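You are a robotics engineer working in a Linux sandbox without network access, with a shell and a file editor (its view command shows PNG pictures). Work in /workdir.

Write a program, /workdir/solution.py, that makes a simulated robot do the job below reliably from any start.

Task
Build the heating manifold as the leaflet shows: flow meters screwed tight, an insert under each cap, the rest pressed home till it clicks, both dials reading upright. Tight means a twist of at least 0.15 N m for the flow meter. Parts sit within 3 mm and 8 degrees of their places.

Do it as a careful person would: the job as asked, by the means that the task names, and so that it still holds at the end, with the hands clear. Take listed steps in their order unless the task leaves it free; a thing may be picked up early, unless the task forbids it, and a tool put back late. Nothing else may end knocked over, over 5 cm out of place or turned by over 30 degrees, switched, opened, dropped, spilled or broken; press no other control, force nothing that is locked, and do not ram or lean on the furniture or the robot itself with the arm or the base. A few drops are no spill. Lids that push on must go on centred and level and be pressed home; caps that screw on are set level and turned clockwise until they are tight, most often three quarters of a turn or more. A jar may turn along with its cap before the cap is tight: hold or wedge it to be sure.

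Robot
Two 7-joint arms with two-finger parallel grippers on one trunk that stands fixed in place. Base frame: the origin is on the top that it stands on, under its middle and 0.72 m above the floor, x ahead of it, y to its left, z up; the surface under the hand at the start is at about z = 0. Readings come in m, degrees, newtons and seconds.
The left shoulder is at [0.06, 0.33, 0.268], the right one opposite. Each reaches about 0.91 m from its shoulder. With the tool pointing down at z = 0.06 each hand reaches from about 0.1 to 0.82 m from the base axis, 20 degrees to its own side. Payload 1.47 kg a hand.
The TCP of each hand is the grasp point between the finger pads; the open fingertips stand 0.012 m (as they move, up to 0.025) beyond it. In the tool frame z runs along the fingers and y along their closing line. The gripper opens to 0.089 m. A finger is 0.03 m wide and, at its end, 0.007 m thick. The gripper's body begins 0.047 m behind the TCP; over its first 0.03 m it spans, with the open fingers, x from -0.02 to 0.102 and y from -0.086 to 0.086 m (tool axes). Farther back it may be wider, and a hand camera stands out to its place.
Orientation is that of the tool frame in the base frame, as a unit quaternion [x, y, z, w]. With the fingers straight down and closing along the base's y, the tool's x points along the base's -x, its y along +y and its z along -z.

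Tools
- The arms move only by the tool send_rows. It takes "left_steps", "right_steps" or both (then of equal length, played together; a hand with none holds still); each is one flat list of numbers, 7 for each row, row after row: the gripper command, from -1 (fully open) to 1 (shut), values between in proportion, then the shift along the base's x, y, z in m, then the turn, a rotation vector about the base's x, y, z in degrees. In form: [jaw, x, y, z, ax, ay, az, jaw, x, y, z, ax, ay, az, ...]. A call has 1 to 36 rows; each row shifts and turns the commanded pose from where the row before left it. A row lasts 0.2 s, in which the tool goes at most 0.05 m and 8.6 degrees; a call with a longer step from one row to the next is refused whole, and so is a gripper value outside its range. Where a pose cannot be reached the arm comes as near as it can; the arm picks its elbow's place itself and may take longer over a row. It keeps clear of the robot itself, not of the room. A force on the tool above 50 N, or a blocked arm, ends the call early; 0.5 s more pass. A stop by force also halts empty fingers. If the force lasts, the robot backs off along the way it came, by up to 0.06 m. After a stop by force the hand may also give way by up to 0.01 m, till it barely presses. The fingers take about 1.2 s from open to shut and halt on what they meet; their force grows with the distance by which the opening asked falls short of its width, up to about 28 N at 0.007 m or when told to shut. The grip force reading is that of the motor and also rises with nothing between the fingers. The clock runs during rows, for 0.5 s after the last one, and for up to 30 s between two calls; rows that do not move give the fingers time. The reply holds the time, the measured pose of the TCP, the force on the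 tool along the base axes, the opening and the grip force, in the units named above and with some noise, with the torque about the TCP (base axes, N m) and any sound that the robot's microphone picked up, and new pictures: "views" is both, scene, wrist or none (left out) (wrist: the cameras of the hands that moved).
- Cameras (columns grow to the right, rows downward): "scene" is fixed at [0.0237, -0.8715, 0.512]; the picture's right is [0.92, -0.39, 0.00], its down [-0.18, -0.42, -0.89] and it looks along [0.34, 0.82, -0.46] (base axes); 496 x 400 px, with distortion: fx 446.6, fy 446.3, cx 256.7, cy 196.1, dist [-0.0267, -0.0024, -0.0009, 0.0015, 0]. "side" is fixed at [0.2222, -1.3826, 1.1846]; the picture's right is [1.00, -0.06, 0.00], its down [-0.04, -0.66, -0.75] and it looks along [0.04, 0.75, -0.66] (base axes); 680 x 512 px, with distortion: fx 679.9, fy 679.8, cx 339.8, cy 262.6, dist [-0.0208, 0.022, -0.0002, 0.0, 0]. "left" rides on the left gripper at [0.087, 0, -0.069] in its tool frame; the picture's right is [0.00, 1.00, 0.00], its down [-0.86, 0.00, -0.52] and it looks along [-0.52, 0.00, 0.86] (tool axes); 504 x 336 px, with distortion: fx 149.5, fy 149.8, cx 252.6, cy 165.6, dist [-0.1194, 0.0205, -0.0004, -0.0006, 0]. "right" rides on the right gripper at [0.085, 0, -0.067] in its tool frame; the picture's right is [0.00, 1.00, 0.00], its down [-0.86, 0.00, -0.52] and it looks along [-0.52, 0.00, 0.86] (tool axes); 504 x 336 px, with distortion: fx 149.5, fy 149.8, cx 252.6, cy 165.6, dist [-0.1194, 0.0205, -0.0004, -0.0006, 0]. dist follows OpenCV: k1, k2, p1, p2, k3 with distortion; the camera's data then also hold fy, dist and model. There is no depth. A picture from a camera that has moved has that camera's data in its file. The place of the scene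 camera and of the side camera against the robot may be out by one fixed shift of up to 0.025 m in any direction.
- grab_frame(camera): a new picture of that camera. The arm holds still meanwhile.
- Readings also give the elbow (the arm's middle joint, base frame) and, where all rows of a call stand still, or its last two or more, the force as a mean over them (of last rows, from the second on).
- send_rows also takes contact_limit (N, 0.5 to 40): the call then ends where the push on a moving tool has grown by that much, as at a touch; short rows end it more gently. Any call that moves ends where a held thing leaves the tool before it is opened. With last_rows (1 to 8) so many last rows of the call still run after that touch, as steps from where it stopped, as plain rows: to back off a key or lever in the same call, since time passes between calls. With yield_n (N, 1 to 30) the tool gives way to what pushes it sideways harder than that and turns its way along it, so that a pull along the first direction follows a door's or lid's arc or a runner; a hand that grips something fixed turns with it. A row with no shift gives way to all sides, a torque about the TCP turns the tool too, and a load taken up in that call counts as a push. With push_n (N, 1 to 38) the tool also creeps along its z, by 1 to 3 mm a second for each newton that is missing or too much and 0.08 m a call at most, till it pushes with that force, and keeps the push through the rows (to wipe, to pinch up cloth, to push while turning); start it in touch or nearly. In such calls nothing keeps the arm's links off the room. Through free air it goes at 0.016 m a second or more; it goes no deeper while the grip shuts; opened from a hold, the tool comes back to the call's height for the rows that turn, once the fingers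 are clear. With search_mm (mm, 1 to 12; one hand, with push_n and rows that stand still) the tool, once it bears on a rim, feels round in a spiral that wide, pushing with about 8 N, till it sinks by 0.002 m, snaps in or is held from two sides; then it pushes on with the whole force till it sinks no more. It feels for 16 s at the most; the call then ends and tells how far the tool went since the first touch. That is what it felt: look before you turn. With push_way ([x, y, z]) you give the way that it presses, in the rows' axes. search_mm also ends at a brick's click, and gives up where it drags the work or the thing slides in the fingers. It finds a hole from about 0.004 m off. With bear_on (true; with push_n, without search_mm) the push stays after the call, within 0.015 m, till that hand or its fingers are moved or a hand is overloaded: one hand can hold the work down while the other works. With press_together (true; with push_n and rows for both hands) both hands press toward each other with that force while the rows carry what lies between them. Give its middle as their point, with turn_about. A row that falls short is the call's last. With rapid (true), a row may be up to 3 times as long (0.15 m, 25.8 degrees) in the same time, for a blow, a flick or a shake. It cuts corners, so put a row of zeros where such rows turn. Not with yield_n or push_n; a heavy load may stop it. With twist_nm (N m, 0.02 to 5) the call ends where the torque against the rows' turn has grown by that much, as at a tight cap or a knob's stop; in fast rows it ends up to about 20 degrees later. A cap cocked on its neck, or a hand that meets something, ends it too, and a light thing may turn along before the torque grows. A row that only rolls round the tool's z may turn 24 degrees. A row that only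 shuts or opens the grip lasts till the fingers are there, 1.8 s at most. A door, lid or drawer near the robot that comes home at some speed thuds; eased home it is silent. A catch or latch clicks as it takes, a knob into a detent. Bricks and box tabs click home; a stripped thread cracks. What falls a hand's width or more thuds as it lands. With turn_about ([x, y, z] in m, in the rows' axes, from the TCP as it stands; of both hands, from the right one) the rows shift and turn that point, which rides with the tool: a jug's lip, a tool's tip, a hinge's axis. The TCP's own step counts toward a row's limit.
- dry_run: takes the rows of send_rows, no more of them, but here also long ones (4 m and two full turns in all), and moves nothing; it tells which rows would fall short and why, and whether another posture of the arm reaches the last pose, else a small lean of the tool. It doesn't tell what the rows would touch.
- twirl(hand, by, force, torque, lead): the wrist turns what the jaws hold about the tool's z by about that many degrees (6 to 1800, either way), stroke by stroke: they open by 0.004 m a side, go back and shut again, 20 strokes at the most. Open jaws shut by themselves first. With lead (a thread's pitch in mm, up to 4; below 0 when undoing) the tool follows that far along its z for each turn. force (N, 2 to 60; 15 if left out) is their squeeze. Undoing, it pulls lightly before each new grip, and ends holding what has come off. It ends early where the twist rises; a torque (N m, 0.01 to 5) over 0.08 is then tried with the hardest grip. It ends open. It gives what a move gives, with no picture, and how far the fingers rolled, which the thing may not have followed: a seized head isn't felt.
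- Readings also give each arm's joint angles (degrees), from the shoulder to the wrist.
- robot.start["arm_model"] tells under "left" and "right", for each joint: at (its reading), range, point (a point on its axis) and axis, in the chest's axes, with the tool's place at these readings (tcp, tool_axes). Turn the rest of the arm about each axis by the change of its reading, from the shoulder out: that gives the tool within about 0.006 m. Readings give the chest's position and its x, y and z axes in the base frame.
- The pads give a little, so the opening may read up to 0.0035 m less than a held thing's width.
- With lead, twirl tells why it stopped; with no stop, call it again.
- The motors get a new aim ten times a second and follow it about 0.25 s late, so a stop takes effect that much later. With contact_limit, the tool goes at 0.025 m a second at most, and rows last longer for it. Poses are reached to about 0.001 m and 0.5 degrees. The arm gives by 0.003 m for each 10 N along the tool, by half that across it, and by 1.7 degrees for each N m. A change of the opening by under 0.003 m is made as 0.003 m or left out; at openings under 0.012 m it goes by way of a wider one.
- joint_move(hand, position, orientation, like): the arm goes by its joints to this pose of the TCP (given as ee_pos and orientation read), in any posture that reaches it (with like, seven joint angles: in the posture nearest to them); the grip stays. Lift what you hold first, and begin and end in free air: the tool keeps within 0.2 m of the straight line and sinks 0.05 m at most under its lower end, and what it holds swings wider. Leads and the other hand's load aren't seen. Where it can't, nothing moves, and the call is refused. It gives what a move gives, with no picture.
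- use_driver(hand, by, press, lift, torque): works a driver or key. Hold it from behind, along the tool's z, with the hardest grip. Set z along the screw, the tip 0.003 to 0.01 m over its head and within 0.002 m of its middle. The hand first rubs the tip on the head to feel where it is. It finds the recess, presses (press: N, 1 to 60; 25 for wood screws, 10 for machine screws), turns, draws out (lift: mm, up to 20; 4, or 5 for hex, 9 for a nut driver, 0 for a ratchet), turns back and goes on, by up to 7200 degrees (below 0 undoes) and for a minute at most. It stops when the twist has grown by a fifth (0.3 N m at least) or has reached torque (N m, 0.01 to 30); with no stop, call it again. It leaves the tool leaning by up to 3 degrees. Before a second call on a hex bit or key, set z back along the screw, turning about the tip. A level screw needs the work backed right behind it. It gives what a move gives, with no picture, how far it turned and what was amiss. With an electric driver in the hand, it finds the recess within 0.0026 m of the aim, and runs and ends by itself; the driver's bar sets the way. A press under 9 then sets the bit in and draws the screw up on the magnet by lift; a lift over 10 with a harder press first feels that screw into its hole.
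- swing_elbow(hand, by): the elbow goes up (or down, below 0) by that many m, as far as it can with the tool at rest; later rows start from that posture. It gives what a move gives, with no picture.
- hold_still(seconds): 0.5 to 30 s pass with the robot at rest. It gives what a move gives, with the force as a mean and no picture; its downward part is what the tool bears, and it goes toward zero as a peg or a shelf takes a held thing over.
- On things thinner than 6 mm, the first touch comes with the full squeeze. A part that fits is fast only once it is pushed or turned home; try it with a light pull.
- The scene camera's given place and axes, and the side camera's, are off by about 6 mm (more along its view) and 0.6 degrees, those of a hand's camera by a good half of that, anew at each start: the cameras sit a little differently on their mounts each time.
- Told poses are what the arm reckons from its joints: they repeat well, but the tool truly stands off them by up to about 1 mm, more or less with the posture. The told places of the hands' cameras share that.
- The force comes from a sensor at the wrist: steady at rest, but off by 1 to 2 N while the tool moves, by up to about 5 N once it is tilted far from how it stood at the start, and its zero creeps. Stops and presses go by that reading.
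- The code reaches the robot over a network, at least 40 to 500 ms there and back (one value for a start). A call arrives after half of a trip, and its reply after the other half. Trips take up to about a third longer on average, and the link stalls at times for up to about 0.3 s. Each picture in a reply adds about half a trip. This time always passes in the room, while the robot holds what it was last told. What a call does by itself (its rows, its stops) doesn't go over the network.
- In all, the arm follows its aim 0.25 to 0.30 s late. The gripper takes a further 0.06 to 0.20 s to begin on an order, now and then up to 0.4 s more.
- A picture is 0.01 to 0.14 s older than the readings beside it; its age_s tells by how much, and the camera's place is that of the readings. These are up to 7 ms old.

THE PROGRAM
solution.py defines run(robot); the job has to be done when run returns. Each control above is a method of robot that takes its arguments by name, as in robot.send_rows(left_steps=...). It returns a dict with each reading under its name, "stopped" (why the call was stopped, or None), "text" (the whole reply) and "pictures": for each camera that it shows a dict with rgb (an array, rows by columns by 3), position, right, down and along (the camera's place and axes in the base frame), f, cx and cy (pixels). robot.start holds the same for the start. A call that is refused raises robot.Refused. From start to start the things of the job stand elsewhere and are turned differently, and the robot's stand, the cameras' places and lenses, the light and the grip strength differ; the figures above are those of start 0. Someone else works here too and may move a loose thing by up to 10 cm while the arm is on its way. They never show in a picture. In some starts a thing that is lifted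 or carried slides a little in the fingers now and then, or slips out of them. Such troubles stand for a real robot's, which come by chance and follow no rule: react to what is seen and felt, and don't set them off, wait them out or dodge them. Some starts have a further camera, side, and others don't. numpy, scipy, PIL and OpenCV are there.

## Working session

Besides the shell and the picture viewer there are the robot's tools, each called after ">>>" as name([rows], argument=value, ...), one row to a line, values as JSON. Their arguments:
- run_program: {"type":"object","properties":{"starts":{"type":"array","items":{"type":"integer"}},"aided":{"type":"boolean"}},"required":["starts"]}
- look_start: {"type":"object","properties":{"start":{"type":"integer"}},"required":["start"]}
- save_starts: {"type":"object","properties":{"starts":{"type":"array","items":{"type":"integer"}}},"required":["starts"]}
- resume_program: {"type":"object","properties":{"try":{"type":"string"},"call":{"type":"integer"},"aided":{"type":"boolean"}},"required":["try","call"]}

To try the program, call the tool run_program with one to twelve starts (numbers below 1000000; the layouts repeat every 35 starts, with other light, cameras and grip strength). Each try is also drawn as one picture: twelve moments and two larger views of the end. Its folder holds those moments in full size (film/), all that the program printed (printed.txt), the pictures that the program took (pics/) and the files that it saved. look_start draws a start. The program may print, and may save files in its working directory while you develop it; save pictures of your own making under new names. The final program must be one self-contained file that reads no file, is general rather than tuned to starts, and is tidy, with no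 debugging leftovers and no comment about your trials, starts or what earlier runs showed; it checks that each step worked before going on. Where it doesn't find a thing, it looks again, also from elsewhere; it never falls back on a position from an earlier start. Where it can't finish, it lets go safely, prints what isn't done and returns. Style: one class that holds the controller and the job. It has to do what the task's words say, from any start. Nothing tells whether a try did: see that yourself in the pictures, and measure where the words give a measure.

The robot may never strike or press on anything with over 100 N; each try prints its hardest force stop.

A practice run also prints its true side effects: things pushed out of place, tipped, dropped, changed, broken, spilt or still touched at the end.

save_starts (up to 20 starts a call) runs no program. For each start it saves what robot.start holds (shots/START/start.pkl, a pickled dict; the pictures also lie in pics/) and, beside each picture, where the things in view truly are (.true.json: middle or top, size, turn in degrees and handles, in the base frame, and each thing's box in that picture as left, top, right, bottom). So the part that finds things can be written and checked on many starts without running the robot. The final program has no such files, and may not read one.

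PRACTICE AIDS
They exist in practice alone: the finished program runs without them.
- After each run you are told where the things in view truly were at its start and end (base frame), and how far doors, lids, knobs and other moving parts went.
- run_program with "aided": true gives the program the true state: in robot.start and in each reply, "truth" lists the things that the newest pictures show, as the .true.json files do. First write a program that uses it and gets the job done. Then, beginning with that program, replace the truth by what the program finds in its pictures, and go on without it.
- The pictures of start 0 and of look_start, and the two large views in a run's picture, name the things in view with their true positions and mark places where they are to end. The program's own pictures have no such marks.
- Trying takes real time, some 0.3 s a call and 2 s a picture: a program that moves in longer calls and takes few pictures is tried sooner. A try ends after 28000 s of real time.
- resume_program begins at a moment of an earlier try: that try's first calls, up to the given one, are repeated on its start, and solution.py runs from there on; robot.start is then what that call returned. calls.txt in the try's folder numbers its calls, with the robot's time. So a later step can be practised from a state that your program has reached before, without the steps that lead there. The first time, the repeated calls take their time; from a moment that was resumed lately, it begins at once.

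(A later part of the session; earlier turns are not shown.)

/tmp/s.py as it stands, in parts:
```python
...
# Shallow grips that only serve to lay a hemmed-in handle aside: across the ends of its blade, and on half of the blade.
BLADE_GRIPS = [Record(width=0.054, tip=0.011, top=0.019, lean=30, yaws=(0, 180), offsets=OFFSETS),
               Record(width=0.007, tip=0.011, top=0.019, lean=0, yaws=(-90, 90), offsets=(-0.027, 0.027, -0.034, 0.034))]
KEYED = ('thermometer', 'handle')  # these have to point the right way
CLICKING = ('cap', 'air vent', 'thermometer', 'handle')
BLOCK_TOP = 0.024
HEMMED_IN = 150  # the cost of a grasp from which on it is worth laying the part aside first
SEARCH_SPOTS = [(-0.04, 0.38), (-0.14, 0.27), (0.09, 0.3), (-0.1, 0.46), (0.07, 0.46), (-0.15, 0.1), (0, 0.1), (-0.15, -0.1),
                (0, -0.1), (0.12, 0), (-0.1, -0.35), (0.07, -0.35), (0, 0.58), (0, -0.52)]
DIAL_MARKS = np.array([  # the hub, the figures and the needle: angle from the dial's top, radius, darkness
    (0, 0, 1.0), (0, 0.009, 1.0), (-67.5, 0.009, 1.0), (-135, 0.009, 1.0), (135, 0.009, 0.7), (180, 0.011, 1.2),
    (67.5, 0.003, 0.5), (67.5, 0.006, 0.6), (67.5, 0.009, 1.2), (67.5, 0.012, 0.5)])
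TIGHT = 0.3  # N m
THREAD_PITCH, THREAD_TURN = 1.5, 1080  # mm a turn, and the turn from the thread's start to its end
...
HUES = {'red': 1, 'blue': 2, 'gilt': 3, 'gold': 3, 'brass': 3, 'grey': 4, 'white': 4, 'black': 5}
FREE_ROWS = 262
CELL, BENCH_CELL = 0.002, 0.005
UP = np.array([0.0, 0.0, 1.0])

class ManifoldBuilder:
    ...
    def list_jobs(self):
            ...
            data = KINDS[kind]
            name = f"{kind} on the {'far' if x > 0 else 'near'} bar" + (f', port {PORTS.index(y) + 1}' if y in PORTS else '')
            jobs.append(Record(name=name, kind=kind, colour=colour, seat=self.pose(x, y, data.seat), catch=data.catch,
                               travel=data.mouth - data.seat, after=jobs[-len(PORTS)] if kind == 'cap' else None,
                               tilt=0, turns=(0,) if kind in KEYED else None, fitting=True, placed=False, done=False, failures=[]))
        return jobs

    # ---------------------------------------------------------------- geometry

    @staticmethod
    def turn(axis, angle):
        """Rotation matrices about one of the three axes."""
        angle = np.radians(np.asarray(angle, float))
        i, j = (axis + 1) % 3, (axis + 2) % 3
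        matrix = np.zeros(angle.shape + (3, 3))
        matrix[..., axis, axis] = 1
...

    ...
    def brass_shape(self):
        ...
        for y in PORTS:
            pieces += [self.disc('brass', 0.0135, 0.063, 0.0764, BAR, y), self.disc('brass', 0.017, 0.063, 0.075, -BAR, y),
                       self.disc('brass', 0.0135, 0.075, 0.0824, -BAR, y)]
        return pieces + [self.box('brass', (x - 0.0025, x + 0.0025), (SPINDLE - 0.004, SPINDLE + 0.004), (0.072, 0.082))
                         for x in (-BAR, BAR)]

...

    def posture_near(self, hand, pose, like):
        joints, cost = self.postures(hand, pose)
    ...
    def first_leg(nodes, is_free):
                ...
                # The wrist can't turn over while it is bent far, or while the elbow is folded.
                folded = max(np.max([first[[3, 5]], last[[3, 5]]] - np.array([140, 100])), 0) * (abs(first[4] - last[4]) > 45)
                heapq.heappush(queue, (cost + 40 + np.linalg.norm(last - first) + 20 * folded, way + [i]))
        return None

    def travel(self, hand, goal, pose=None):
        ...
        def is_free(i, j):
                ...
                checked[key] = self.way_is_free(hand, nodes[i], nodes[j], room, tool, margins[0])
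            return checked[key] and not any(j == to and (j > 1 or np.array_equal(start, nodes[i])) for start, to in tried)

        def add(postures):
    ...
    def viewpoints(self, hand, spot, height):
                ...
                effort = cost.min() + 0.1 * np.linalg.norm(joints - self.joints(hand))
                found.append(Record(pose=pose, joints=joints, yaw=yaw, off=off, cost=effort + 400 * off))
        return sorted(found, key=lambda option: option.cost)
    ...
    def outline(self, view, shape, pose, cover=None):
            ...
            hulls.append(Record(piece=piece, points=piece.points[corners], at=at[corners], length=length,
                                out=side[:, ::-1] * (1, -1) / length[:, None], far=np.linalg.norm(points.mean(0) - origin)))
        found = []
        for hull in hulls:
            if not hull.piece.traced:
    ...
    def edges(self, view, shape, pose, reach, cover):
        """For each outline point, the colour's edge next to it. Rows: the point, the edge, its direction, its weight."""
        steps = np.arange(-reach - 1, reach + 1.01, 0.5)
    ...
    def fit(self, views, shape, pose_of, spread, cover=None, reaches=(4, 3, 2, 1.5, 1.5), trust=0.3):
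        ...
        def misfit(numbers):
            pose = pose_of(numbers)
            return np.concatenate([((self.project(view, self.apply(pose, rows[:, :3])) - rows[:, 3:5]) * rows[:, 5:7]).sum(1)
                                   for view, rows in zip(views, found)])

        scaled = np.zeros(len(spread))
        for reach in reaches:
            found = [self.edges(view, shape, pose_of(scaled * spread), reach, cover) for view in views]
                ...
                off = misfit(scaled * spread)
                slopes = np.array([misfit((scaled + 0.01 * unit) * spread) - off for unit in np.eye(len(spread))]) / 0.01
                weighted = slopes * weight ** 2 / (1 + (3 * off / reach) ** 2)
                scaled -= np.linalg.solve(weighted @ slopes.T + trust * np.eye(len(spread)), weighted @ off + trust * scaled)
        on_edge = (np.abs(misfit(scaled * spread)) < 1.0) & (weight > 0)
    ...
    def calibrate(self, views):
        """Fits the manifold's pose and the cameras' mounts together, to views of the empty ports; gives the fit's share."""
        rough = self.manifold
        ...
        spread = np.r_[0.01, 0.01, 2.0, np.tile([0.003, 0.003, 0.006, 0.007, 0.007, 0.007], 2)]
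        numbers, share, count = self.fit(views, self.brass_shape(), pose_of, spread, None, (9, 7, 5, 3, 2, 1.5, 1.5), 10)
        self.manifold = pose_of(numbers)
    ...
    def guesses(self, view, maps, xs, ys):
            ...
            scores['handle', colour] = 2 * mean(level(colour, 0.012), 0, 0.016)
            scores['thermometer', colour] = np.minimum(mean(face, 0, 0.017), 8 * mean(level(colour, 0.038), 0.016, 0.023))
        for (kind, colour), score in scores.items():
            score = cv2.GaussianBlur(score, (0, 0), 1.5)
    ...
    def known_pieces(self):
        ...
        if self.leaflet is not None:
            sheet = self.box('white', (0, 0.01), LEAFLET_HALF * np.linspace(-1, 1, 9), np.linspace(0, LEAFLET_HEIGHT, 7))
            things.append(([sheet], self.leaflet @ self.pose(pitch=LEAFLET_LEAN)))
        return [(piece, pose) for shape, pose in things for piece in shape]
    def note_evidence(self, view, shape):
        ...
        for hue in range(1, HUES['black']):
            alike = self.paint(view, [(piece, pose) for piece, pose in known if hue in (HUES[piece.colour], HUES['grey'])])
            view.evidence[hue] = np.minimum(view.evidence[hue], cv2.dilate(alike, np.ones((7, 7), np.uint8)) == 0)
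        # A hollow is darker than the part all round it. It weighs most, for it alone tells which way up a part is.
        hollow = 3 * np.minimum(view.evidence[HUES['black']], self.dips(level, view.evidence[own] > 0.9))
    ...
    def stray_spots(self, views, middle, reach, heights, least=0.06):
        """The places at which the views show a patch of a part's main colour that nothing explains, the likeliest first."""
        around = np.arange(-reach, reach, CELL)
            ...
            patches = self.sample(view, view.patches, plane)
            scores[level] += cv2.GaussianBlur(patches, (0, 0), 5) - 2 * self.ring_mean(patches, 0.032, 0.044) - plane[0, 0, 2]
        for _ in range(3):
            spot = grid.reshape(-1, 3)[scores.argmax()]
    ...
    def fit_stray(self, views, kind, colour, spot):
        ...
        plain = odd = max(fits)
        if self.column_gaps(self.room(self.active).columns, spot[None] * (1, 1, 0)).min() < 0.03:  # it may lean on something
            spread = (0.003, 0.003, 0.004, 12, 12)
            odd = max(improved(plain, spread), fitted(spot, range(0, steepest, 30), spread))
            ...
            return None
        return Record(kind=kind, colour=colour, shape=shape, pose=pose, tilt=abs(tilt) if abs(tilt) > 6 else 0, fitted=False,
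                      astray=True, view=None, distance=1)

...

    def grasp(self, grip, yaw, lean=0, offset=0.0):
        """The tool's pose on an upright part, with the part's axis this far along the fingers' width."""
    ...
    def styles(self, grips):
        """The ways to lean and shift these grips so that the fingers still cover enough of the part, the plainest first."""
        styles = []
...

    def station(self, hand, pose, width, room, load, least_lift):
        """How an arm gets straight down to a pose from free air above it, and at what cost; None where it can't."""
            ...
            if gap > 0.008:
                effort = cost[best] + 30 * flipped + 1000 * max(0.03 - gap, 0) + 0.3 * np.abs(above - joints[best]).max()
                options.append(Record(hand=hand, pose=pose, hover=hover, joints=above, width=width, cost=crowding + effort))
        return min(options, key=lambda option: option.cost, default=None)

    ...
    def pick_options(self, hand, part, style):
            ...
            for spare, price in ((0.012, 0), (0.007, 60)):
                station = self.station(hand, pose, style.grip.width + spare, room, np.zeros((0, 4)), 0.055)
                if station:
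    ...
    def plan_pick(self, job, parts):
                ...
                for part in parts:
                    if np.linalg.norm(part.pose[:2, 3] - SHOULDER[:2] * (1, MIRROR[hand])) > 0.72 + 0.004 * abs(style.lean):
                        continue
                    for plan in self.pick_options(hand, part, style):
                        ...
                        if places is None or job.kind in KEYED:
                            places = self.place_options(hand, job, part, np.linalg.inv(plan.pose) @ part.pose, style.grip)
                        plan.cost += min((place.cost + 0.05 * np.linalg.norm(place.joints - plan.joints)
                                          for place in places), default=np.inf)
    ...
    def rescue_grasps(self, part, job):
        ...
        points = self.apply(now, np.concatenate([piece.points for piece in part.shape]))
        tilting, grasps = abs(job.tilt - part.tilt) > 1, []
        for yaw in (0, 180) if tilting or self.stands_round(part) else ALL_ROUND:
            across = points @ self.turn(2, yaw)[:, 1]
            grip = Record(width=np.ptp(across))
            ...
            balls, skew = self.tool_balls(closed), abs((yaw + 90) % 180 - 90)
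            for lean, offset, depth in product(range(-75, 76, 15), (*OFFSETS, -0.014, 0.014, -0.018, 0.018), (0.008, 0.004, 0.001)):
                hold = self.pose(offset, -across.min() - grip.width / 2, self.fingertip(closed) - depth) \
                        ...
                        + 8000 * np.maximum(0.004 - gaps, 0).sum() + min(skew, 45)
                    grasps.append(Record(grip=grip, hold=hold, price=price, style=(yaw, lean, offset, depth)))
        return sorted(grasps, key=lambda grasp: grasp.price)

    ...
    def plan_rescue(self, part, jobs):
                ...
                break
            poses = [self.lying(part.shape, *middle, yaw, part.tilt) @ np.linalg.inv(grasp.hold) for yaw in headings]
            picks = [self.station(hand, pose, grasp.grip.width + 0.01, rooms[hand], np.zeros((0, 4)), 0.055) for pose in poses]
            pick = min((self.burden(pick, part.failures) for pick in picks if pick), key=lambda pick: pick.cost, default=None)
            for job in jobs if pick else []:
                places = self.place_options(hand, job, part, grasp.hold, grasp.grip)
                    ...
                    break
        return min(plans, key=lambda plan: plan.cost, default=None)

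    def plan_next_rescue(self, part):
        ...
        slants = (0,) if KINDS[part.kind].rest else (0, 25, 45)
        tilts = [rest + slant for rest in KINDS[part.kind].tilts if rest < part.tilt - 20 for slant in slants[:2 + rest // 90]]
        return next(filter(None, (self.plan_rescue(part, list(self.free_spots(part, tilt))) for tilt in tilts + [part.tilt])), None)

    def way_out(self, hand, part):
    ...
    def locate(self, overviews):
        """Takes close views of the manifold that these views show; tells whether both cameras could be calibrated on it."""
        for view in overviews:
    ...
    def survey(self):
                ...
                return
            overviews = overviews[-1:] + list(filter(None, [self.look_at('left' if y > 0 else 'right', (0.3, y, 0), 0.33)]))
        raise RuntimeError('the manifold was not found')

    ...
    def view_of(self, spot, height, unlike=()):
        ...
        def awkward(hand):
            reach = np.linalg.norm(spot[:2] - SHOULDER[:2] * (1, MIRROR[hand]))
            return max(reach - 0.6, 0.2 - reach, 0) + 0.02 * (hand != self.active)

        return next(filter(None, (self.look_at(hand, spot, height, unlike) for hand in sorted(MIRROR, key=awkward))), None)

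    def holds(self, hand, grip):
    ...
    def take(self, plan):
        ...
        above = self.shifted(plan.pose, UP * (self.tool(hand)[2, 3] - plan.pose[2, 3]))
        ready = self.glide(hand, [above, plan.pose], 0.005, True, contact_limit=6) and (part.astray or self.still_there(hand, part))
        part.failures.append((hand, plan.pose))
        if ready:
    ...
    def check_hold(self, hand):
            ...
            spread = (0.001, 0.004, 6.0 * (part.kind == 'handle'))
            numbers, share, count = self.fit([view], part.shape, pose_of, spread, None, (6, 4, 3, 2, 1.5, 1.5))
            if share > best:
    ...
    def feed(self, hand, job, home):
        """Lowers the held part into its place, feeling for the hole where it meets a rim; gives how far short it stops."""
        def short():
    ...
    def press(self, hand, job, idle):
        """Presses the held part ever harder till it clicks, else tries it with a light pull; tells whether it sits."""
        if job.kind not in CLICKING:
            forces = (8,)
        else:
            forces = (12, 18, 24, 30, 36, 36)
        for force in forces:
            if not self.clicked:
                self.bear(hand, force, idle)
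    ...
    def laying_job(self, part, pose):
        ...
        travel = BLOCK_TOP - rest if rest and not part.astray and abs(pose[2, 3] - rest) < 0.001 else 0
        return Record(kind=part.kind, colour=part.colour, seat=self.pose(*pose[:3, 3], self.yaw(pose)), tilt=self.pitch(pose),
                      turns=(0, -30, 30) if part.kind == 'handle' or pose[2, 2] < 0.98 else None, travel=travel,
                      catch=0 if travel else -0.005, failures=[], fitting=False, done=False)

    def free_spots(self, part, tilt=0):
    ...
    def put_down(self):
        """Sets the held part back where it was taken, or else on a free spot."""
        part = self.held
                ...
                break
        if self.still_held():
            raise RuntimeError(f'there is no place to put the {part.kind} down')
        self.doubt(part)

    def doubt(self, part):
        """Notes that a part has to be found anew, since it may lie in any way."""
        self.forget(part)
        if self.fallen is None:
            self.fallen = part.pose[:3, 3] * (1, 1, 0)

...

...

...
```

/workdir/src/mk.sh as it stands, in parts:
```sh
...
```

```bash
cd /workdir/src; python - <<'E'
from ed import sub, between
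A,B,C,D,E,S,F='a_head.py','b_arm.py','c_see.py','d_fit.py','e_find.py','e_stray.py','f_job.py'
# ---- head
between(A,"BLADE_GRIPS = [","KEYED =","""BLADE_GRIPS = [
    Record(width=0.054, tip=0.011, top=0.019, lean=30, yaws=(0, 180), offsets=OFFSETS),
    Record(width=0.007, tip=0.011, top=0.019, lean=0, yaws=(-90, 90), offsets=(-0.027, 0.027, -0.034, 0.034))]
""")
between(A,"SEARCH_SPOTS = [","DIAL_MARKS","""SEARCH_SPOTS = [  # a round of looks over the bench, from the manifold's middle
    (-0.04, 0.38), (-0.14, 0.27), (0.09, 0.3), (-0.1, 0.46), (0.07, 0.46), (-0.15, 0.1), (0, 0.1),
    (-0.15, -0.1), (0, -0.1), (0.12, 0), (-0.1, -0.35), (0.07, -0.35), (0, 0.58), (0, -0.52)]
""")
sub(A,"BLOCK_TOP = 0.024\n","BLOCK_TOP = 0.024  # the height of the wooden blocks in which parts with a stem stand ready\n")
sub(A,"TIGHT = 0.3  # N m","TIGHT = 0.3  # N m: twice the twist that the task asks for")
sub(A,"FREE_ROWS = 262\nCELL, BENCH_CELL = 0.002, 0.005\n","FREE_ROWS = 262  # below these rows, a hand camera sees its own gripper\nCELL, BENCH_CELL = 0.002, 0.005  # the grids of the maps of the parts and of the bench\n")
sub(A,"""            name = f"{kind} on the {'far' if x > 0 else 'near'} bar" + (f', port {PORTS.index(y) + 1}' if y in PORTS else '')
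""","""            port = f', port {PORTS.index(y) + 1}' if y in PORTS else ''
            name = f"{kind} on the {'far' if x > 0 else 'near'} bar{port}"
""")
sub(A,"""                               tilt=0, turns=(0,) if kind in KEYED else None, fitting=True, placed=False, done=False, failures=[]))
""","""                               tilt=0, turns=(0,) if kind in KEYED else None, fitting=True, placed=False, done=False,
                               failures=[]))
""")
sub(A,"""            pieces += [self.disc('brass', 0.0135, 0.063, 0.0764, BAR, y), self.disc('brass', 0.017, 0.063, 0.075, -BAR, y),
""","""            pieces += [self.disc('brass', 0.0135, 0.063, 0.0764, BAR, y),
                       self.disc('brass', 0.017, 0.063, 0.075, -BAR, y),
""")
s=open(A).read()
if not s.endswith('\n\n'): open(A,'w').write(s+'\n')
# ---- arm
sub(B,"""                folded = max(np.max([first[[3, 5]], last[[3, 5]]] - np.array([140, 100])), 0) * (abs(first[4] - last[4]) > 45)
""","""                folded = max(np.max([first[[3, 5]], last[[3, 5]]] - np.array([140, 100])), 0)
                folded *= abs(first[4] - last[4]) > 45
""")
sub(B,"""            return checked[key] and not any(j == to and (j > 1 or np.array_equal(start, nodes[i])) for start, to in tried)
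""","""            spent = any(j == to and (j > 1 or np.array_equal(start, nodes[i])) for start, to in tried)
            return checked[key] and not spent
""")
# ---- fit
sub(D,"""                                out=side[:, ::-1] * (1, -1) / length[:, None], far=np.linalg.norm(points.mean(0) - origin)))
""","""                                out=side[:, ::-1] * (1, -1) / length[:, None],
                                far=np.linalg.norm(points.mean(0) - origin)))
""")
sub(D,"For each outline point, the colour's edge next to it. Rows: the point, the edge, its direction, its weight.","The colour's edge next to each outline point. Rows: the point, the edge, its direction, its weight.")
sub(D,"""            return np.concatenate([((self.project(view, self.apply(pose, rows[:, :3])) - rows[:, 3:5]) * rows[:, 5:7]).sum(1)
                                   for view, rows in zip(views, found)])

        scaled = np.zeros(len(spread))
""","""            pixels = [self.project(view, self.apply(pose, rows[:, :3])) for view, rows in zip(views, found)]
            return np.concatenate([((at - rows[:, 3:5]) * rows[:, 5:7]).sum(1) for at, rows in zip(pixels, found)])

        scaled, units = np.zeros(len(spread)), np.eye(len(spread))
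""")
sub(D,"for unit in np.eye(len(spread))]) / 0.01","for unit in units]) / 0.01")
sub(D,"trust * np.eye(len(spread)), weighted","trust * units, weighted")
sub(D,"Fits the manifold's pose and the cameras' mounts together, to views of the empty ports; gives the fit's share.","Fits the manifold's pose and the cameras' mounts to views of the empty ports; gives the fit's share.")
sub(D,"numbers, share, count = self.fit(views, self.brass_shape()","numbers, share, _ = self.fit(views, self.brass_shape()")
sub(D,"self.log('calibrated', share, count, ","self.log('calibrated', share, ")
# ---- find
sub(E,"""            scores['thermometer', colour] = np.minimum(mean(face, 0, 0.017), 8 * mean(level(colour, 0.038), 0.016, 0.023))
""","""            rim = mean(level(colour, 0.038), 0.016, 0.023)
            scores['thermometer', colour] = np.minimum(mean(face, 0, 0.017), 8 * rim)
""")
sub(E,"""            elif np.linalg.norm(part.pose[:3, 3] - view.position) < 0.3 \\
                    and self.shown(view, part, cover) > 0.9:""","""            elif np.linalg.norm(part.pose[:3, 3] - view.position) < 0.3 and self.shown(view, part, cover) > 0.9:""")
# ---- stray
sub(S,"""            sheet = self.box('white', (0, 0.01), LEAFLET_HALF * np.linspace(-1, 1, 9), np.linspace(0, LEAFLET_HEIGHT, 7))
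""","""            ys, zs = np.linspace(-LEAFLET_HALF, LEAFLET_HALF, 9), np.linspace(0, LEAFLET_HEIGHT, 7)
            sheet = self.box('white', (0, 0.01), ys, zs)
""")
sub(S,"""            alike = self.paint(view, [(piece, pose) for piece, pose in known if hue in (HUES[piece.colour], HUES['grey'])])
            view.evidence[hue] = np.minimum(view.evidence[hue], cv2.dilate(alike, np.ones((7, 7), np.uint8)) == 0)
""","""            alike = [(piece, pose) for piece, pose in known if hue in (HUES[piece.colour], HUES['grey'])]
            explained = cv2.dilate(self.paint(view, alike), np.ones((7, 7), np.uint8))
            view.evidence[hue] = np.minimum(view.evidence[hue], explained == 0)
""")
sub(S,"The places at which the views show a patch of a part's main colour that nothing explains, the likeliest first.","Where the views show patches of a part's main colour that nothing explains, the likeliest first.")
sub(S,"""            scores[level] += cv2.GaussianBlur(patches, (0, 0), 5) - 2 * self.ring_mean(patches, 0.032, 0.044) - plane[0, 0, 2]
""","""            surroundings = self.ring_mean(patches, 0.032, 0.044)
            scores[level] += cv2.GaussianBlur(patches, (0, 0), 5) - 2 * surroundings - heights[level]
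""")
sub(S,"""        if self.column_gaps(self.room(self.active).columns, spot[None] * (1, 1, 0)).min() < 0.03:  # it may lean on something
""","""        # Close to other things, it may also lean on them.
        if self.column_gaps(self.room(self.active).columns, spot[None] * (1, 1, 0)).min() < 0.03:
""")
sub(S,"""        return Record(kind=kind, colour=colour, shape=shape, pose=pose, tilt=abs(tilt) if abs(tilt) > 6 else 0, fitted=False,
                      astray=True, view=None, distance=1)""","""        return Record(kind=kind, colour=colour, shape=shape, pose=pose, tilt=abs(tilt) if abs(tilt) > 6 else 0,
                      fitted=False, astray=True, view=None, distance=1)""")
# ---- job
sub(F,"The ways to lean and shift these grips so that the fingers still cover enough of the part, the plainest first.","The ways to lean and shift these grips so that the fingers still cover enough, the plainest first.")
sub(F,"""                effort = cost[best] + 30 * flipped + 1000 * max(0.03 - gap, 0) + 0.3 * np.abs(above - joints[best]).max()
                options.append(Record(hand=hand, pose=pose, hover=hover, joints=above, width=width, cost=crowding + effort))
""","""                effort = cost[best] + 30 * flipped + 0.3 * np.abs(above - joints[best]).max()
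                options.append(Record(hand=hand, pose=pose, hover=hover, joints=above, width=width,
                                      cost=crowding + effort + 1000 * max(0.03 - gap, 0)))
""")
sub(F,"""                station.cost += 15 + 60 * (pose[:3, 2] @ station.pose[:3, 2] > 0.99) * (pose[:3, 0] @ station.pose[:3, 0] > 0.5) \\
                    + 300 * self.alike(pose, station.pose, 0.02, 10)
""","""                same_way = pose[:3, 2] @ station.pose[:3, 2] > 0.99 and pose[:3, 0] @ station.pose[:3, 0] > 0.5
                station.cost += 15 + 60 * same_way + 300 * self.alike(pose, station.pose, 0.02, 10)
""")
sub(F,"""                    if np.linalg.norm(part.pose[:2, 3] - SHOULDER[:2] * (1, MIRROR[hand])) > 0.72 + 0.004 * abs(style.lean):
""","""                    if self.reach(hand, part.pose[:2, 3]) > 0.72 + 0.004 * abs(style.lean):
""")
sub(F,"""                            places = self.place_options(hand, job, part, np.linalg.inv(plan.pose) @ part.pose, style.grip)
""","""                            hold = np.linalg.inv(plan.pose) @ part.pose
                            places = self.place_options(hand, job, part, hold, style.grip)
""")
sub(F,"""            reach = np.linalg.norm(spot[:2] - SHOULDER[:2] * (1, MIRROR[hand]))
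""","""            reach = self.reach(hand, spot)
""")
sub(B,"""    def posture_near(self""","""    @staticmethod
    def reach(hand, point):
        \"\"\"How far a point lies from an arm's base, seen from above.\"\"\"
        return np.linalg.norm(point[:2] - SHOULDER[:2] * (1, MIRROR[hand]))

    def posture_near(self""")
sub(F,"""        tilting, grasps = abs(job.tilt - part.tilt) > 1, []
""","""        tilting, grasps = abs(job.tilt - part.tilt) > 1, []
        offsets, depths = (*OFFSETS, -0.014, 0.014, -0.018, 0.018), (0.008, 0.004, 0.001)
""")
sub(F,"product(range(-75, 76, 15), (*OFFSETS, -0.014, 0.014, -0.018, 0.018), (0.008, 0.004, 0.001))","product(range(-75, 76, 15), offsets, depths)")
sub(F,"""                    grasps.append(Record(grip=grip, hold=hold, price=price, style=(yaw, lean, offset, depth)))
""","""                    grasps.append(Record(grip=grip, hold=hold, price=price))
                    grasps[-1].style = (yaw, lean, offset, depth)  #D
""")
sub(F,"""            poses = [self.lying(part.shape, *middle, yaw, part.tilt) @ np.linalg.inv(grasp.hold) for yaw in headings]
            picks = [self.station(hand, pose, grasp.grip.width + 0.01, rooms[hand], np.zeros((0, 4)), 0.055) for pose in poses]
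            pick = min((self.burden(pick, part.failures) for pick in picks if pick), key=lambda pick: pick.cost, default=None)
""","""            poses = [self.lying(part.shape, *middle, yaw, part.tilt) @ np.linalg.inv(grasp.hold) for yaw in headings]
            picks = [self.station(hand, pose, grasp.grip.width + 0.01, rooms[hand]) for pose in poses]
            pick = self.cheapest(self.burden(pick, part.failures) for pick in picks if pick)
""")
sub(F,"def station(self, hand, pose, width, room, load, least_lift):","def station(self, hand, pose, width, room, load=np.zeros((0, 4)), least_lift=0.055):")
sub(F,"self.station(hand, pose, style.grip.width + spare, room, np.zeros((0, 4)), 0.055)","self.station(hand, pose, style.grip.width + spare, room)")
sub(F,"return min(options, key=lambda option: option.cost, default=None)","return self.cheapest(options)")
sub(F,"return min(plans, key=lambda plan: plan.cost, default=None)","return self.cheapest(plans)")
sub(F,"""    def grasp(self, grip""","""    @staticmethod
    def cheapest(options):
        return min(options, key=lambda option: option.cost, default=None)

    def grasp(self, grip""")
sub(F,"""        tilts = [rest + slant for rest in KINDS[part.kind].tilts if rest < part.tilt - 20 for slant in slants[:2 + rest // 90]]
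        return next(filter(None, (self.plan_rescue(part, list(self.free_spots(part, tilt))) for tilt in tilts + [part.tilt])), None)
""","""        rests = [rest for rest in KINDS[part.kind].tilts if rest < part.tilt - 20]
        tilts = [rest + slant for rest in rests for slant in slants[:2 + rest // 90]] + [part.tilt]
        return next(filter(None, (self.plan_rescue(part, list(self.free_spots(part, tilt))) for tilt in tilts)), None)
""")
sub(F,"Takes close views of the manifold that these views show; tells whether both cameras could be calibrated on it.","Takes close views of the manifold that these views show; tells whether the cameras calibrate on it.")
sub(F,"""            overviews = overviews[-1:] + list(filter(None, [self.look_at('left' if y > 0 else 'right', (0.3, y, 0), 0.33)]))
""","""            view = self.look_at('left' if y > 0 else 'right', (0.3, y, 0), 0.33)
            overviews = overviews[-1:] + ([view] if view else [])
""")
sub(F,"""        return next(filter(None, (self.look_at(hand, spot, height, unlike) for hand in sorted(MIRROR, key=awkward))), None)
""","""        views = (self.look_at(hand, spot, height, unlike) for hand in sorted(MIRROR, key=awkward))
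        return next(filter(None, views), None)
""")
sub(F,"""        ready = self.glide(hand, [above, plan.pose], 0.005, True, contact_limit=6) and (part.astray or self.still_there(hand, part))
""","""        down = self.glide(hand, [above, plan.pose], 0.005, True, contact_limit=6)
        ready = down and (part.astray or self.still_there(hand, part))
""")
sub(F,"numbers, share, count = self.fit([view], part.shape","numbers, share, _ = self.fit([view], part.shape")
sub(F,"numbers * (1000, 1000, 1), share, count)","numbers * (1000, 1000, 1), share)")
sub(F,"Lowers the held part into its place, feeling for the hole where it meets a rim; gives how far short it stops.","Lowers the held part into its place, feeling for the hole at a rim; gives how far short it stops.")
sub(F,"""        return Record(kind=part.kind, colour=part.colour, seat=self.pose(*pose[:3, 3], self.yaw(pose)), tilt=self.pitch(pose),
                      turns=(0, -30, 30) if part.kind == 'handle' or pose[2, 2] < 0.98 else None, travel=travel,
                      catch=0 if travel else -0.005, failures=[], fitting=False, done=False)
""","""        turns = (0, -30, 30) if part.kind == 'handle' or pose[2, 2] < 0.98 else None
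        return Record(kind=part.kind, colour=part.colour, seat=self.pose(*pose[:3, 3], self.yaw(pose)),
                      tilt=self.pitch(pose), turns=turns, travel=travel, catch=0 if travel else -0.005, failures=[],
                      fitting=False, done=False)
""")
sub(F,"""        return [part for part in self.loose() if part.kind == job.kind] + [
            Record(kind=other.kind, colour=other.colour, shape=self.shape(other.kind, other.colour), pose=other.seat, fitted=True)
            for other in earlier]
""","""        fitted = [Record(shape=self.shape(other.kind, other.colour), pose=other.seat, fitted=True) for other in earlier]
        return [part for part in self.loose() if part.kind == job.kind] + fitted
""")
sub(F,"""        if job.kind not in CLICKING:
            forces = (8,)
        else:
            forces = (12, 18, 24, 30, 36, 36)
        for force in forces:
""","""        for force in (12, 18, 24, 30, 36, 36) if job.kind in CLICKING else (8,):
""")
sub(F,"""        for job in 2 * self.jobs:
            if job.placed or job.after and not job.after.done:
                continue
            for later in self.jobs:
                if later.kind == 'handle' and not later.placed and (job is later or job is self.jobs[0] or job is self.jobs[12]):
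                    self.make_room(later)
""","""        # A handle may have to be laid aside at the start, once the ports are filled, and when its own turn has come.
        handles = [job for job in self.jobs if job.kind == 'handle']
        stages = [next(job for job in self.jobs if job.kind == kind) for kind in ('flow meter', 'air vent')]
        for job in 2 * self.jobs:
            if job.placed or job.after and not job.after.done:
                continue
            for handle in handles:
                if not handle.placed and any(job is due for due in (*stages, handle)):
                    self.make_room(handle)
""")
sub(F,"""        if self.still_held():
            raise RuntimeError(f'there is no place to put the {part.kind} down')
        self.doubt(part)
""","""        if self.still_held():
            self.let_go()
        self.doubt(part)

    def let_go(self):
        \"\"\"Lowers the held part till it touches whatever lies below the hand, and leaves it there.\"\"\"
        hand, start = self.active, self.tool(self.active)
        self.log('LET GO', self.held.kind)  #D
        self.glide(hand, [self.shifted(start, -start[2, 3] * UP)], 0.005, contact_limit=4)
        self.set_jaws(hand, self.opening(hand) + 0.012)
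        self.held, self.fallen = None, start[:3, 3] * (1, 1, 0)
        self.glide(hand, [start], 0.012)
""")
sub(F,"Sets the held part back where it was taken, or else on a free spot.","Sets the held part back where it was taken, or else on a free spot, or at the worst right where it is.")
sub(F,"""    def run(self):
        try:""","""    def run(self):
        \"\"\"Does the whole job, takes the hands clear and names what is left undone.\"\"\"
        try:""")
E
sh mk.sh; grep -v '#D$' ../solution.py > /tmp/s.py; awk 'length>120{print FNR": "length": "$0}' /tmp/s.py | cut -c1-190; wc -l /tmp/s.py
cat > lint.py <<'E'
import ast,sys,re
src=open(sys.argv[1]).read();tree=ast.parse(src);compile(src,'s','exec')
names=[n.id for n in ast.walk(tree) if isinstance(n,ast.Name) and isinstance(n.ctx,ast.Load)]
attrs=[n.attr for n in ast.walk(tree) if isinstance(n,ast.Attribute) and isinstance(n.ctx,ast.Load)]
for n in tree.body:
    if isinstance(n,(ast.Import,ast.ImportFrom)):
        for a in n.names:
            if (a.asname or a.name) not in names: print('unused import',a.name)
    if isinstance(n,ast.Assign):
        for t in ast.walk(n.targets[0]):
            if isinstance(t,ast.Name) and t.id not in names: print('unused const',t.id)
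cls=[n for n in tree.body if isinstance(n,ast.ClassDef)][0]
meths=[f.name for f in cls.body if isinstance(f,ast.FunctionDef)]
stored={n.attr for n in ast.walk(tree) if isinstance(n,ast.Attribute) and isinstance(n.ctx,ast.Store)}
for f in cls.body:
    if isinstance(f,ast.FunctionDef):
        if f.name not in attrs and f.name!='__init__': print('unused method',f.name)
        loads={n.id for n in ast.walk(f) if isinstance(n,ast.Name) and isinstance(n.ctx,ast.Load)}
        for n in ast.walk(f):
            if isinstance(n,ast.Name) and isinstance(n.ctx,ast.Store) and n.id not in loads and n.id!='_': print('unused local',f.name,n.id)
            if isinstance(n,ast.arg) and n.arg not in loads: print('unused arg',f.name,n.arg)
for a in stored:
    if a not in attrs: print('attr never read',a)
for n in ast.walk(tree):
    if isinstance(n,ast.Attribute) and isinstance(n.value,ast.Name) and n.value.id=='self' and n.attr not in meths and n.attr not in stored: print('undefined self.',n.attr)
    if isinstance(n,ast.Call) and getattr(n.func,'id','')=='Record':
        for k in n.keywords:
            if k.arg and k.arg not in attrs: print('record field never read',k.arg,n.lineno)
print('dups',{m for m in meths if meths.count(m)>1}, 'methods',len(meths))
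E
python lint.py /tmp/s.py
```

```text
1692 /tmp/s.py
record field never read off 655
dups set() methods 132
```

```bash
cd /workdir/src; python - <<'E'
from ed import sub
sub('c_see.py',"joints=joints, yaw=yaw, off=off, cost","joints=joints, yaw=yaw, cost")
sub('f_job.py',"except (RuntimeError, self.robot.Refused) as trouble:","except (RuntimeError, ValueError, self.robot.Refused) as trouble:")
E
sh mk.sh; grep -v '#D$' ../solution.py > /tmp/s.py; python lint.py /tmp/s.py; python -c "
import ast;ast.parse(open('/workdir/solution.py').read())"; cat rs.sh sm.sh
```

```text
dups set() methods 132
# short story of the recoveries in runs
for d in "$@"; do echo "== $d"; grep -E "SLIP|TRUTH|FOUND|RESCUE|MISSED|NOT |PUT DOWN|NO WAY|REGRIP|stray|left the tool|blocked" $d/log.txt | python3 -c "
import sys,re
out=[]
for l in sys.stdin:
    l=re.sub(r'\s+',' ',l).strip();t=l.split(' ');k=t[1]
    if k=='SLIP': out.append('\n'+t[0]+' '+' '.join(t[2:4])[:9]+' '+re.search(r' (\d\.\d+) \[',l).group(1))
    elif k=='TRUTH': pass
    elif k=='stray': out.append('s'+t[-1])
    elif k=='truth': out.append('[true '+t[-1]+' e'+str(round(max(abs(float(x)) for x in re.search(r'\[(.*?)\]',l).group(1).split())))+']')
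    elif k=='RESCUE': out.append(t[2][0]+t[3]+'>'+t[4])
    else: out.append(' '.join(t[1:3]) if k in('NO','NOT','PUT') else k[:9])
print(' '.join(out))
"; done
# short summary of troubles in runs
for d in "$@"; do echo "== $d"; grep -E "MISSED|NOT |LOST|ASIDE|NO WAY|REFUSED|PULLED|PUT DOWN|left the tool|leaves|passed its limit|blocked|LYING|REGRIP|SLIP|FOUND|RESCUE" $d/log.txt | sed -E "s/'head pan, tilt': \[[^]]*\]//; s/ +/ /g" | cut -c1-${W:-110} | head -${N:-8}; done
```

>>> run_program(starts=[84,57,97])

```text
start 84: the program ran to its end; ended at 1095 s after 448 calls; force stops 0; side effects: none; picture: runs/028_start84/film.png
truly, at the start (base frame, m): valve insert middle [0.227, 0.737, 0.024], turned -69.0 degrees; valve insert middle [0.247, 0.685, 0.024], turned -69.0 degrees; valve insert middle [0.267, 0.634, 0.024], turned -69.0 degrees; valve insert middle [0.288, 0.583, 0.024], turned -69.0 degrees; flow meter middle [0.283, 0.758, 0.044], turned -69.0 degrees; blue valve cap middle [0.128, 0.091, 0.015], turned -102.0 degrees; flow meter middle [0.303, 0.707, 0.044], turned -69.0 degrees; blue valve cap middle [0.224, 0.124, 0.015], turned -95.0 degrees; flow meter middle [0.323, 0.656, 0.044], turned -69.0 degrees; blue valve cap middle [0.333, 0.008, 0.015], turned -59.0 degrees; flow meter middle [0.343, 0.605, 0.044], turned -69.0 degrees; blue valve cap middle [0.343, 0.115, 0.015], turned -59.0 degrees; air vent middle [0.218, -0.054, 0.043], turned -60.0 degrees; red thermometer middle [0.164, -0.085, 0.023], turned -60.0 degrees; red handle middle [0.494, 0.159, 0.01], turned -112.0 degrees; air vent middle [0.254, -0.116, 0.043], turned -60.0 degrees
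truly, at the end (base frame, m): valve insert middle [0.258, 0.39, 0.083], turned -113.0 degrees; valve insert middle [0.258, 0.335, 0.083], turned -126.0 degrees; valve insert middle [0.258, 0.28, 0.083], turned -128.0 degrees; valve insert middle [0.258, 0.225, 0.083], turned -145.0 degrees; flow meter middle [0.388, 0.39, 0.097], turned -113.0 degrees; blue valve cap middle [0.258, 0.39, 0.09], turned 109.0 degrees; flow meter middle [0.388, 0.335, 0.097], turned -98.0 degrees; blue valve cap middle [0.258, 0.28, 0.09], turned -80.0 degrees; flow meter middle [0.388, 0.225, 0.097], turned -125.0 degrees; blue valve cap middle [0.258, 0.335, 0.09], turned -43.0 degrees; flow meter middle [0.388, 0.28, 0.097], turned -125.0 degrees; blue valve cap middle [0.258, 0.225, 0.09], turned -35.0 degrees; air vent middle [0.388, 0.162, 0.094], turned -59.0 degrees; red thermometer middle [0.388, 0.452, 0.082], turned -90.0 degrees; red handle middle [0.388, 0.515, 0.081], turned -90.0 degrees; air vent middle [0.258, 0.162, 0.094], turned -45.0 degrees

start 57: the program ran to its end; ended at 1209 s after 505 calls; force stops 0; side effects: none; picture: runs/028_start57/film.png
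truly, at the start (base frame, m): valve insert middle [0.203, 0.443, 0.024], turned -73.0 degrees; valve insert middle [0.22, 0.39, 0.024], turned -73.0 degrees; valve insert middle [0.236, 0.338, 0.024], turned -73.0 degrees; valve insert middle [0.252, 0.285, 0.024], turned -73.0 degrees; flow meter middle [0.26, 0.461, 0.044], turned -73.0 degrees; blue valve cap middle [0.145, -0.277, 0.015], turned -84.0 degrees; flow meter middle [0.277, 0.408, 0.044], turned -73.0 degrees; blue valve cap middle [0.203, -0.276, 0.015], turned -94.0 degrees; flow meter middle [0.293, 0.356, 0.044], turned -73.0 degrees; blue valve cap middle [0.207, -0.341, 0.015], turned -60.0 degrees; flow meter middle [0.31, 0.303, 0.044], turned -73.0 degrees; blue valve cap middle [0.315, -0.301, 0.015], turned -62.0 degrees; air vent middle [0.244, -0.426, 0.043], turned -103.0 degrees; red thermometer middle [0.184, -0.411, 0.023], turned -103.0 degrees; red handle middle [0.436, -0.219, 0.01], turned -109.0 degrees; air vent middle [0.228, -0.496, 0.043], turned -103.0 degrees
truly, at the end (base frame, m): valve insert middle [0.258, -0.07, 0.083], turned -180.0 degrees; valve insert middle [0.258, 0.04, 0.083], turned -146.0 degrees; valve insert middle [0.258, -0.015, 0.083], turned -138.0 degrees; valve insert middle [0.258, -0.125, 0.083], turned -116.0 degrees; flow meter middle [0.388, -0.07, 0.097], turned -146.0 degrees; blue valve cap middle [0.258, 0.04, 0.09], turned -82.0 degrees; flow meter middle [0.388, 0.04, 0.097], turned -145.0 degrees; blue valve cap middle [0.258, -0.125, 0.09], turned -95.0 degrees; flow meter middle [0.388, -0.015, 0.097], turned -114.0 degrees; blue valve cap middle [0.258, -0.015, 0.09], turned -43.0 degrees; flow meter middle [0.388, -0.125,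 0.097], turned -117.0 degrees; blue valve cap middle [0.258, -0.07, 0.09], turned -61.0 degrees; air vent middle [0.258, -0.188, 0.094], turned -49.0 degrees; red thermometer middle [0.388, 0.102, 0.082], turned -89.0 degrees; red handle middle [0.388, 0.165, 0.081], turned -90.0 degrees; air vent middle [0.388, -0.188, 0.094], turned -58.0 degrees

start 97: the program ran to its end; ended at 1005 s after 392 calls; force stops 0; side effects: none; picture: runs/028_start97/film.png
truly, at the start (base frame, m): valve insert middle [0.346, 0.424, 0.024], turned -89.0 degrees; valve insert middle [0.347, 0.369, 0.024], turned -89.0 degrees; valve insert middle [0.348, 0.314, 0.024], turned -89.0 degrees; valve insert middle [0.348, 0.259, 0.024], turned -89.0 degrees; flow meter middle [0.406, 0.425, 0.044], turned -89.0 degrees; blue valve cap middle [0.231, -0.302, 0.015], turned -72.0 degrees; flow meter middle [0.407, 0.37, 0.044], turned -89.0 degrees; blue valve cap middle [0.108, -0.165, 0.015], turned -83.0 degrees; flow meter middle [0.408, 0.315, 0.044], turned -89.0 degrees; blue valve cap middle [0.204, -0.161, 0.015], turned -92.0 degrees; flow meter middle [0.408, 0.261, 0.044], turned -89.0 degrees; blue valve cap middle [0.268, -0.209, 0.015], turned -116.0 degrees; air vent middle [0.276, -0.379, 0.043], turned -62.0 degrees; red thermometer middle [0.221, -0.408, 0.023], turned -62.0 degrees; red handle middle [0.344, -0.238, 0.01], turned -99.0 degrees; air vent middle [0.309, -0.443, 0.043], turned -62.0 degrees
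truly, at the end (base frame, m): valve insert middle [0.258, 0.09, 0.083], turned -164.0 degrees; valve insert middle [0.258, 0.035, 0.083], turned -146.0 degrees; valve insert middle [0.258, -0.075, 0.083], turned -163.0 degrees; valve insert middle [0.258, -0.02, 0.083], turned -133.0 degrees; flow meter middle [0.388, 0.09, 0.097], turned -161.0 degrees; blue valve cap middle [0.258, 0.035, 0.09], turned -56.0 degrees; flow meter middle [0.388, -0.02, 0.097], turned -132.0 degrees; blue valve cap middle [0.258, 0.09, 0.09], turned 157.0 degrees; flow meter middle [0.388, -0.075, 0.097], turned -130.0 degrees; blue valve cap middle [0.258, -0.02, 0.09], turned -32.0 degrees; flow meter middle [0.388, 0.035, 0.097], turned -102.0 degrees; blue valve cap middle [0.258, -0.075, 0.09], turned -116.0 degrees; air vent middle [0.388, -0.138, 0.094], turned -47.0 degrees; red thermometer middle [0.388, 0.152, 0.082], turned -90.0 degrees; red handle middle [0.388, 0.215, 0.081], turned -89.0 degrees; air vent middle [0.258, -0.138, 0.094], turned 12.0 degrees
```

```bash
cd /workdir/runs; ls -d 028_*; for d in 028_*; do echo "-- $d: $(cat $d/printed.txt | head -5)"; done; W=110 N=12 sh ../src/sm.sh 028_*
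```

```text
028_start57
028_start84
028_start97
-- 028_start57: 
-- 028_start84: 
-- 028_start97: 
== 028_start57
35.5 ASIDE red inf 51.89
600.8 send_rows l [0.244 0.3413 0.0971] [ -2 -35 0 169 -1 61 -2] F [0.5, -0.1, -0.3] w 0.0 {'stopped': 'the he
600.8 LOST valve insert
792.4 MISSED
816.3 REGRIP 0.01
844.8 REFUSED [ 62.1 2.3 4.8 108.6 12.6 74.9 1.8] [71.7 44.7 -0. 77.2 29.9 71. 58.5]
847.0 REFUSED [70.3 40.7 1.1 73.8 28.7 77.7 62.1] [71.7 44.7 -0. 77.2 29.9 71. 58.5]
849.5 REFUSED [75.8 53.9 3.4 59.1 -3. 66.9 3.4] [71.7 44.7 -0. 77.2 29.9 71. 58.5]
849.5 NO WAY left [75.8 53.9 3.4 59.1 -3. 66.9 3.4] [71.7 44.7 -0. 77.2 29.9 71. 58.5]
859.5 REFUSED [ 0.7 -19.5 -0.3 59.1 -0.4 140.5 0.3] [ 10.8 -15.9 0. 163.1 7.8 77.3 6. ]
862.5 REFUSED [ 5.7 -32.4 0. 110.7 3.6 124.1 3.1] [ 10.8 -15.9 0. 163.1 7.8 77.3 6. ]
864.5 REFUSED [ 10.2 -25.9 0.2 158.9 7.3 91.9 7.2] [ 10.8 -15.9 0. 163.1 7.8 77.3 6. ]
== 028_start84
802.3 joint_move r [0.32 0.0893 0.1485] [ 54 10 4 118 0 52 148] 25.0 F [-0.2, -1.6, -1.1] w 0.0 {'stopped': 's
802.3 LOST air vent
808.1 RESCUE right 90 90 (0, 0, 0, 0.008) -36 [0.2936 0.0283 0.018 ] [ 61.3 17.2 0. 118.5 0.4 44.3 139.5]
839.2 RESCUE left 90 0 (180, -45, 0.009, 0.008) 89 [0.3241 0.0283 0. ] [43.6 35.9 -0. 94.1 9.9 94.4 9. ]
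844.8 REFUSED [ 0.4 -19.3 -0.2 58.8 -0.2 140.6 0.2] [43.6 35.9 -0. 94.1 9.9 94.4 9. ]
== 028_start97
```

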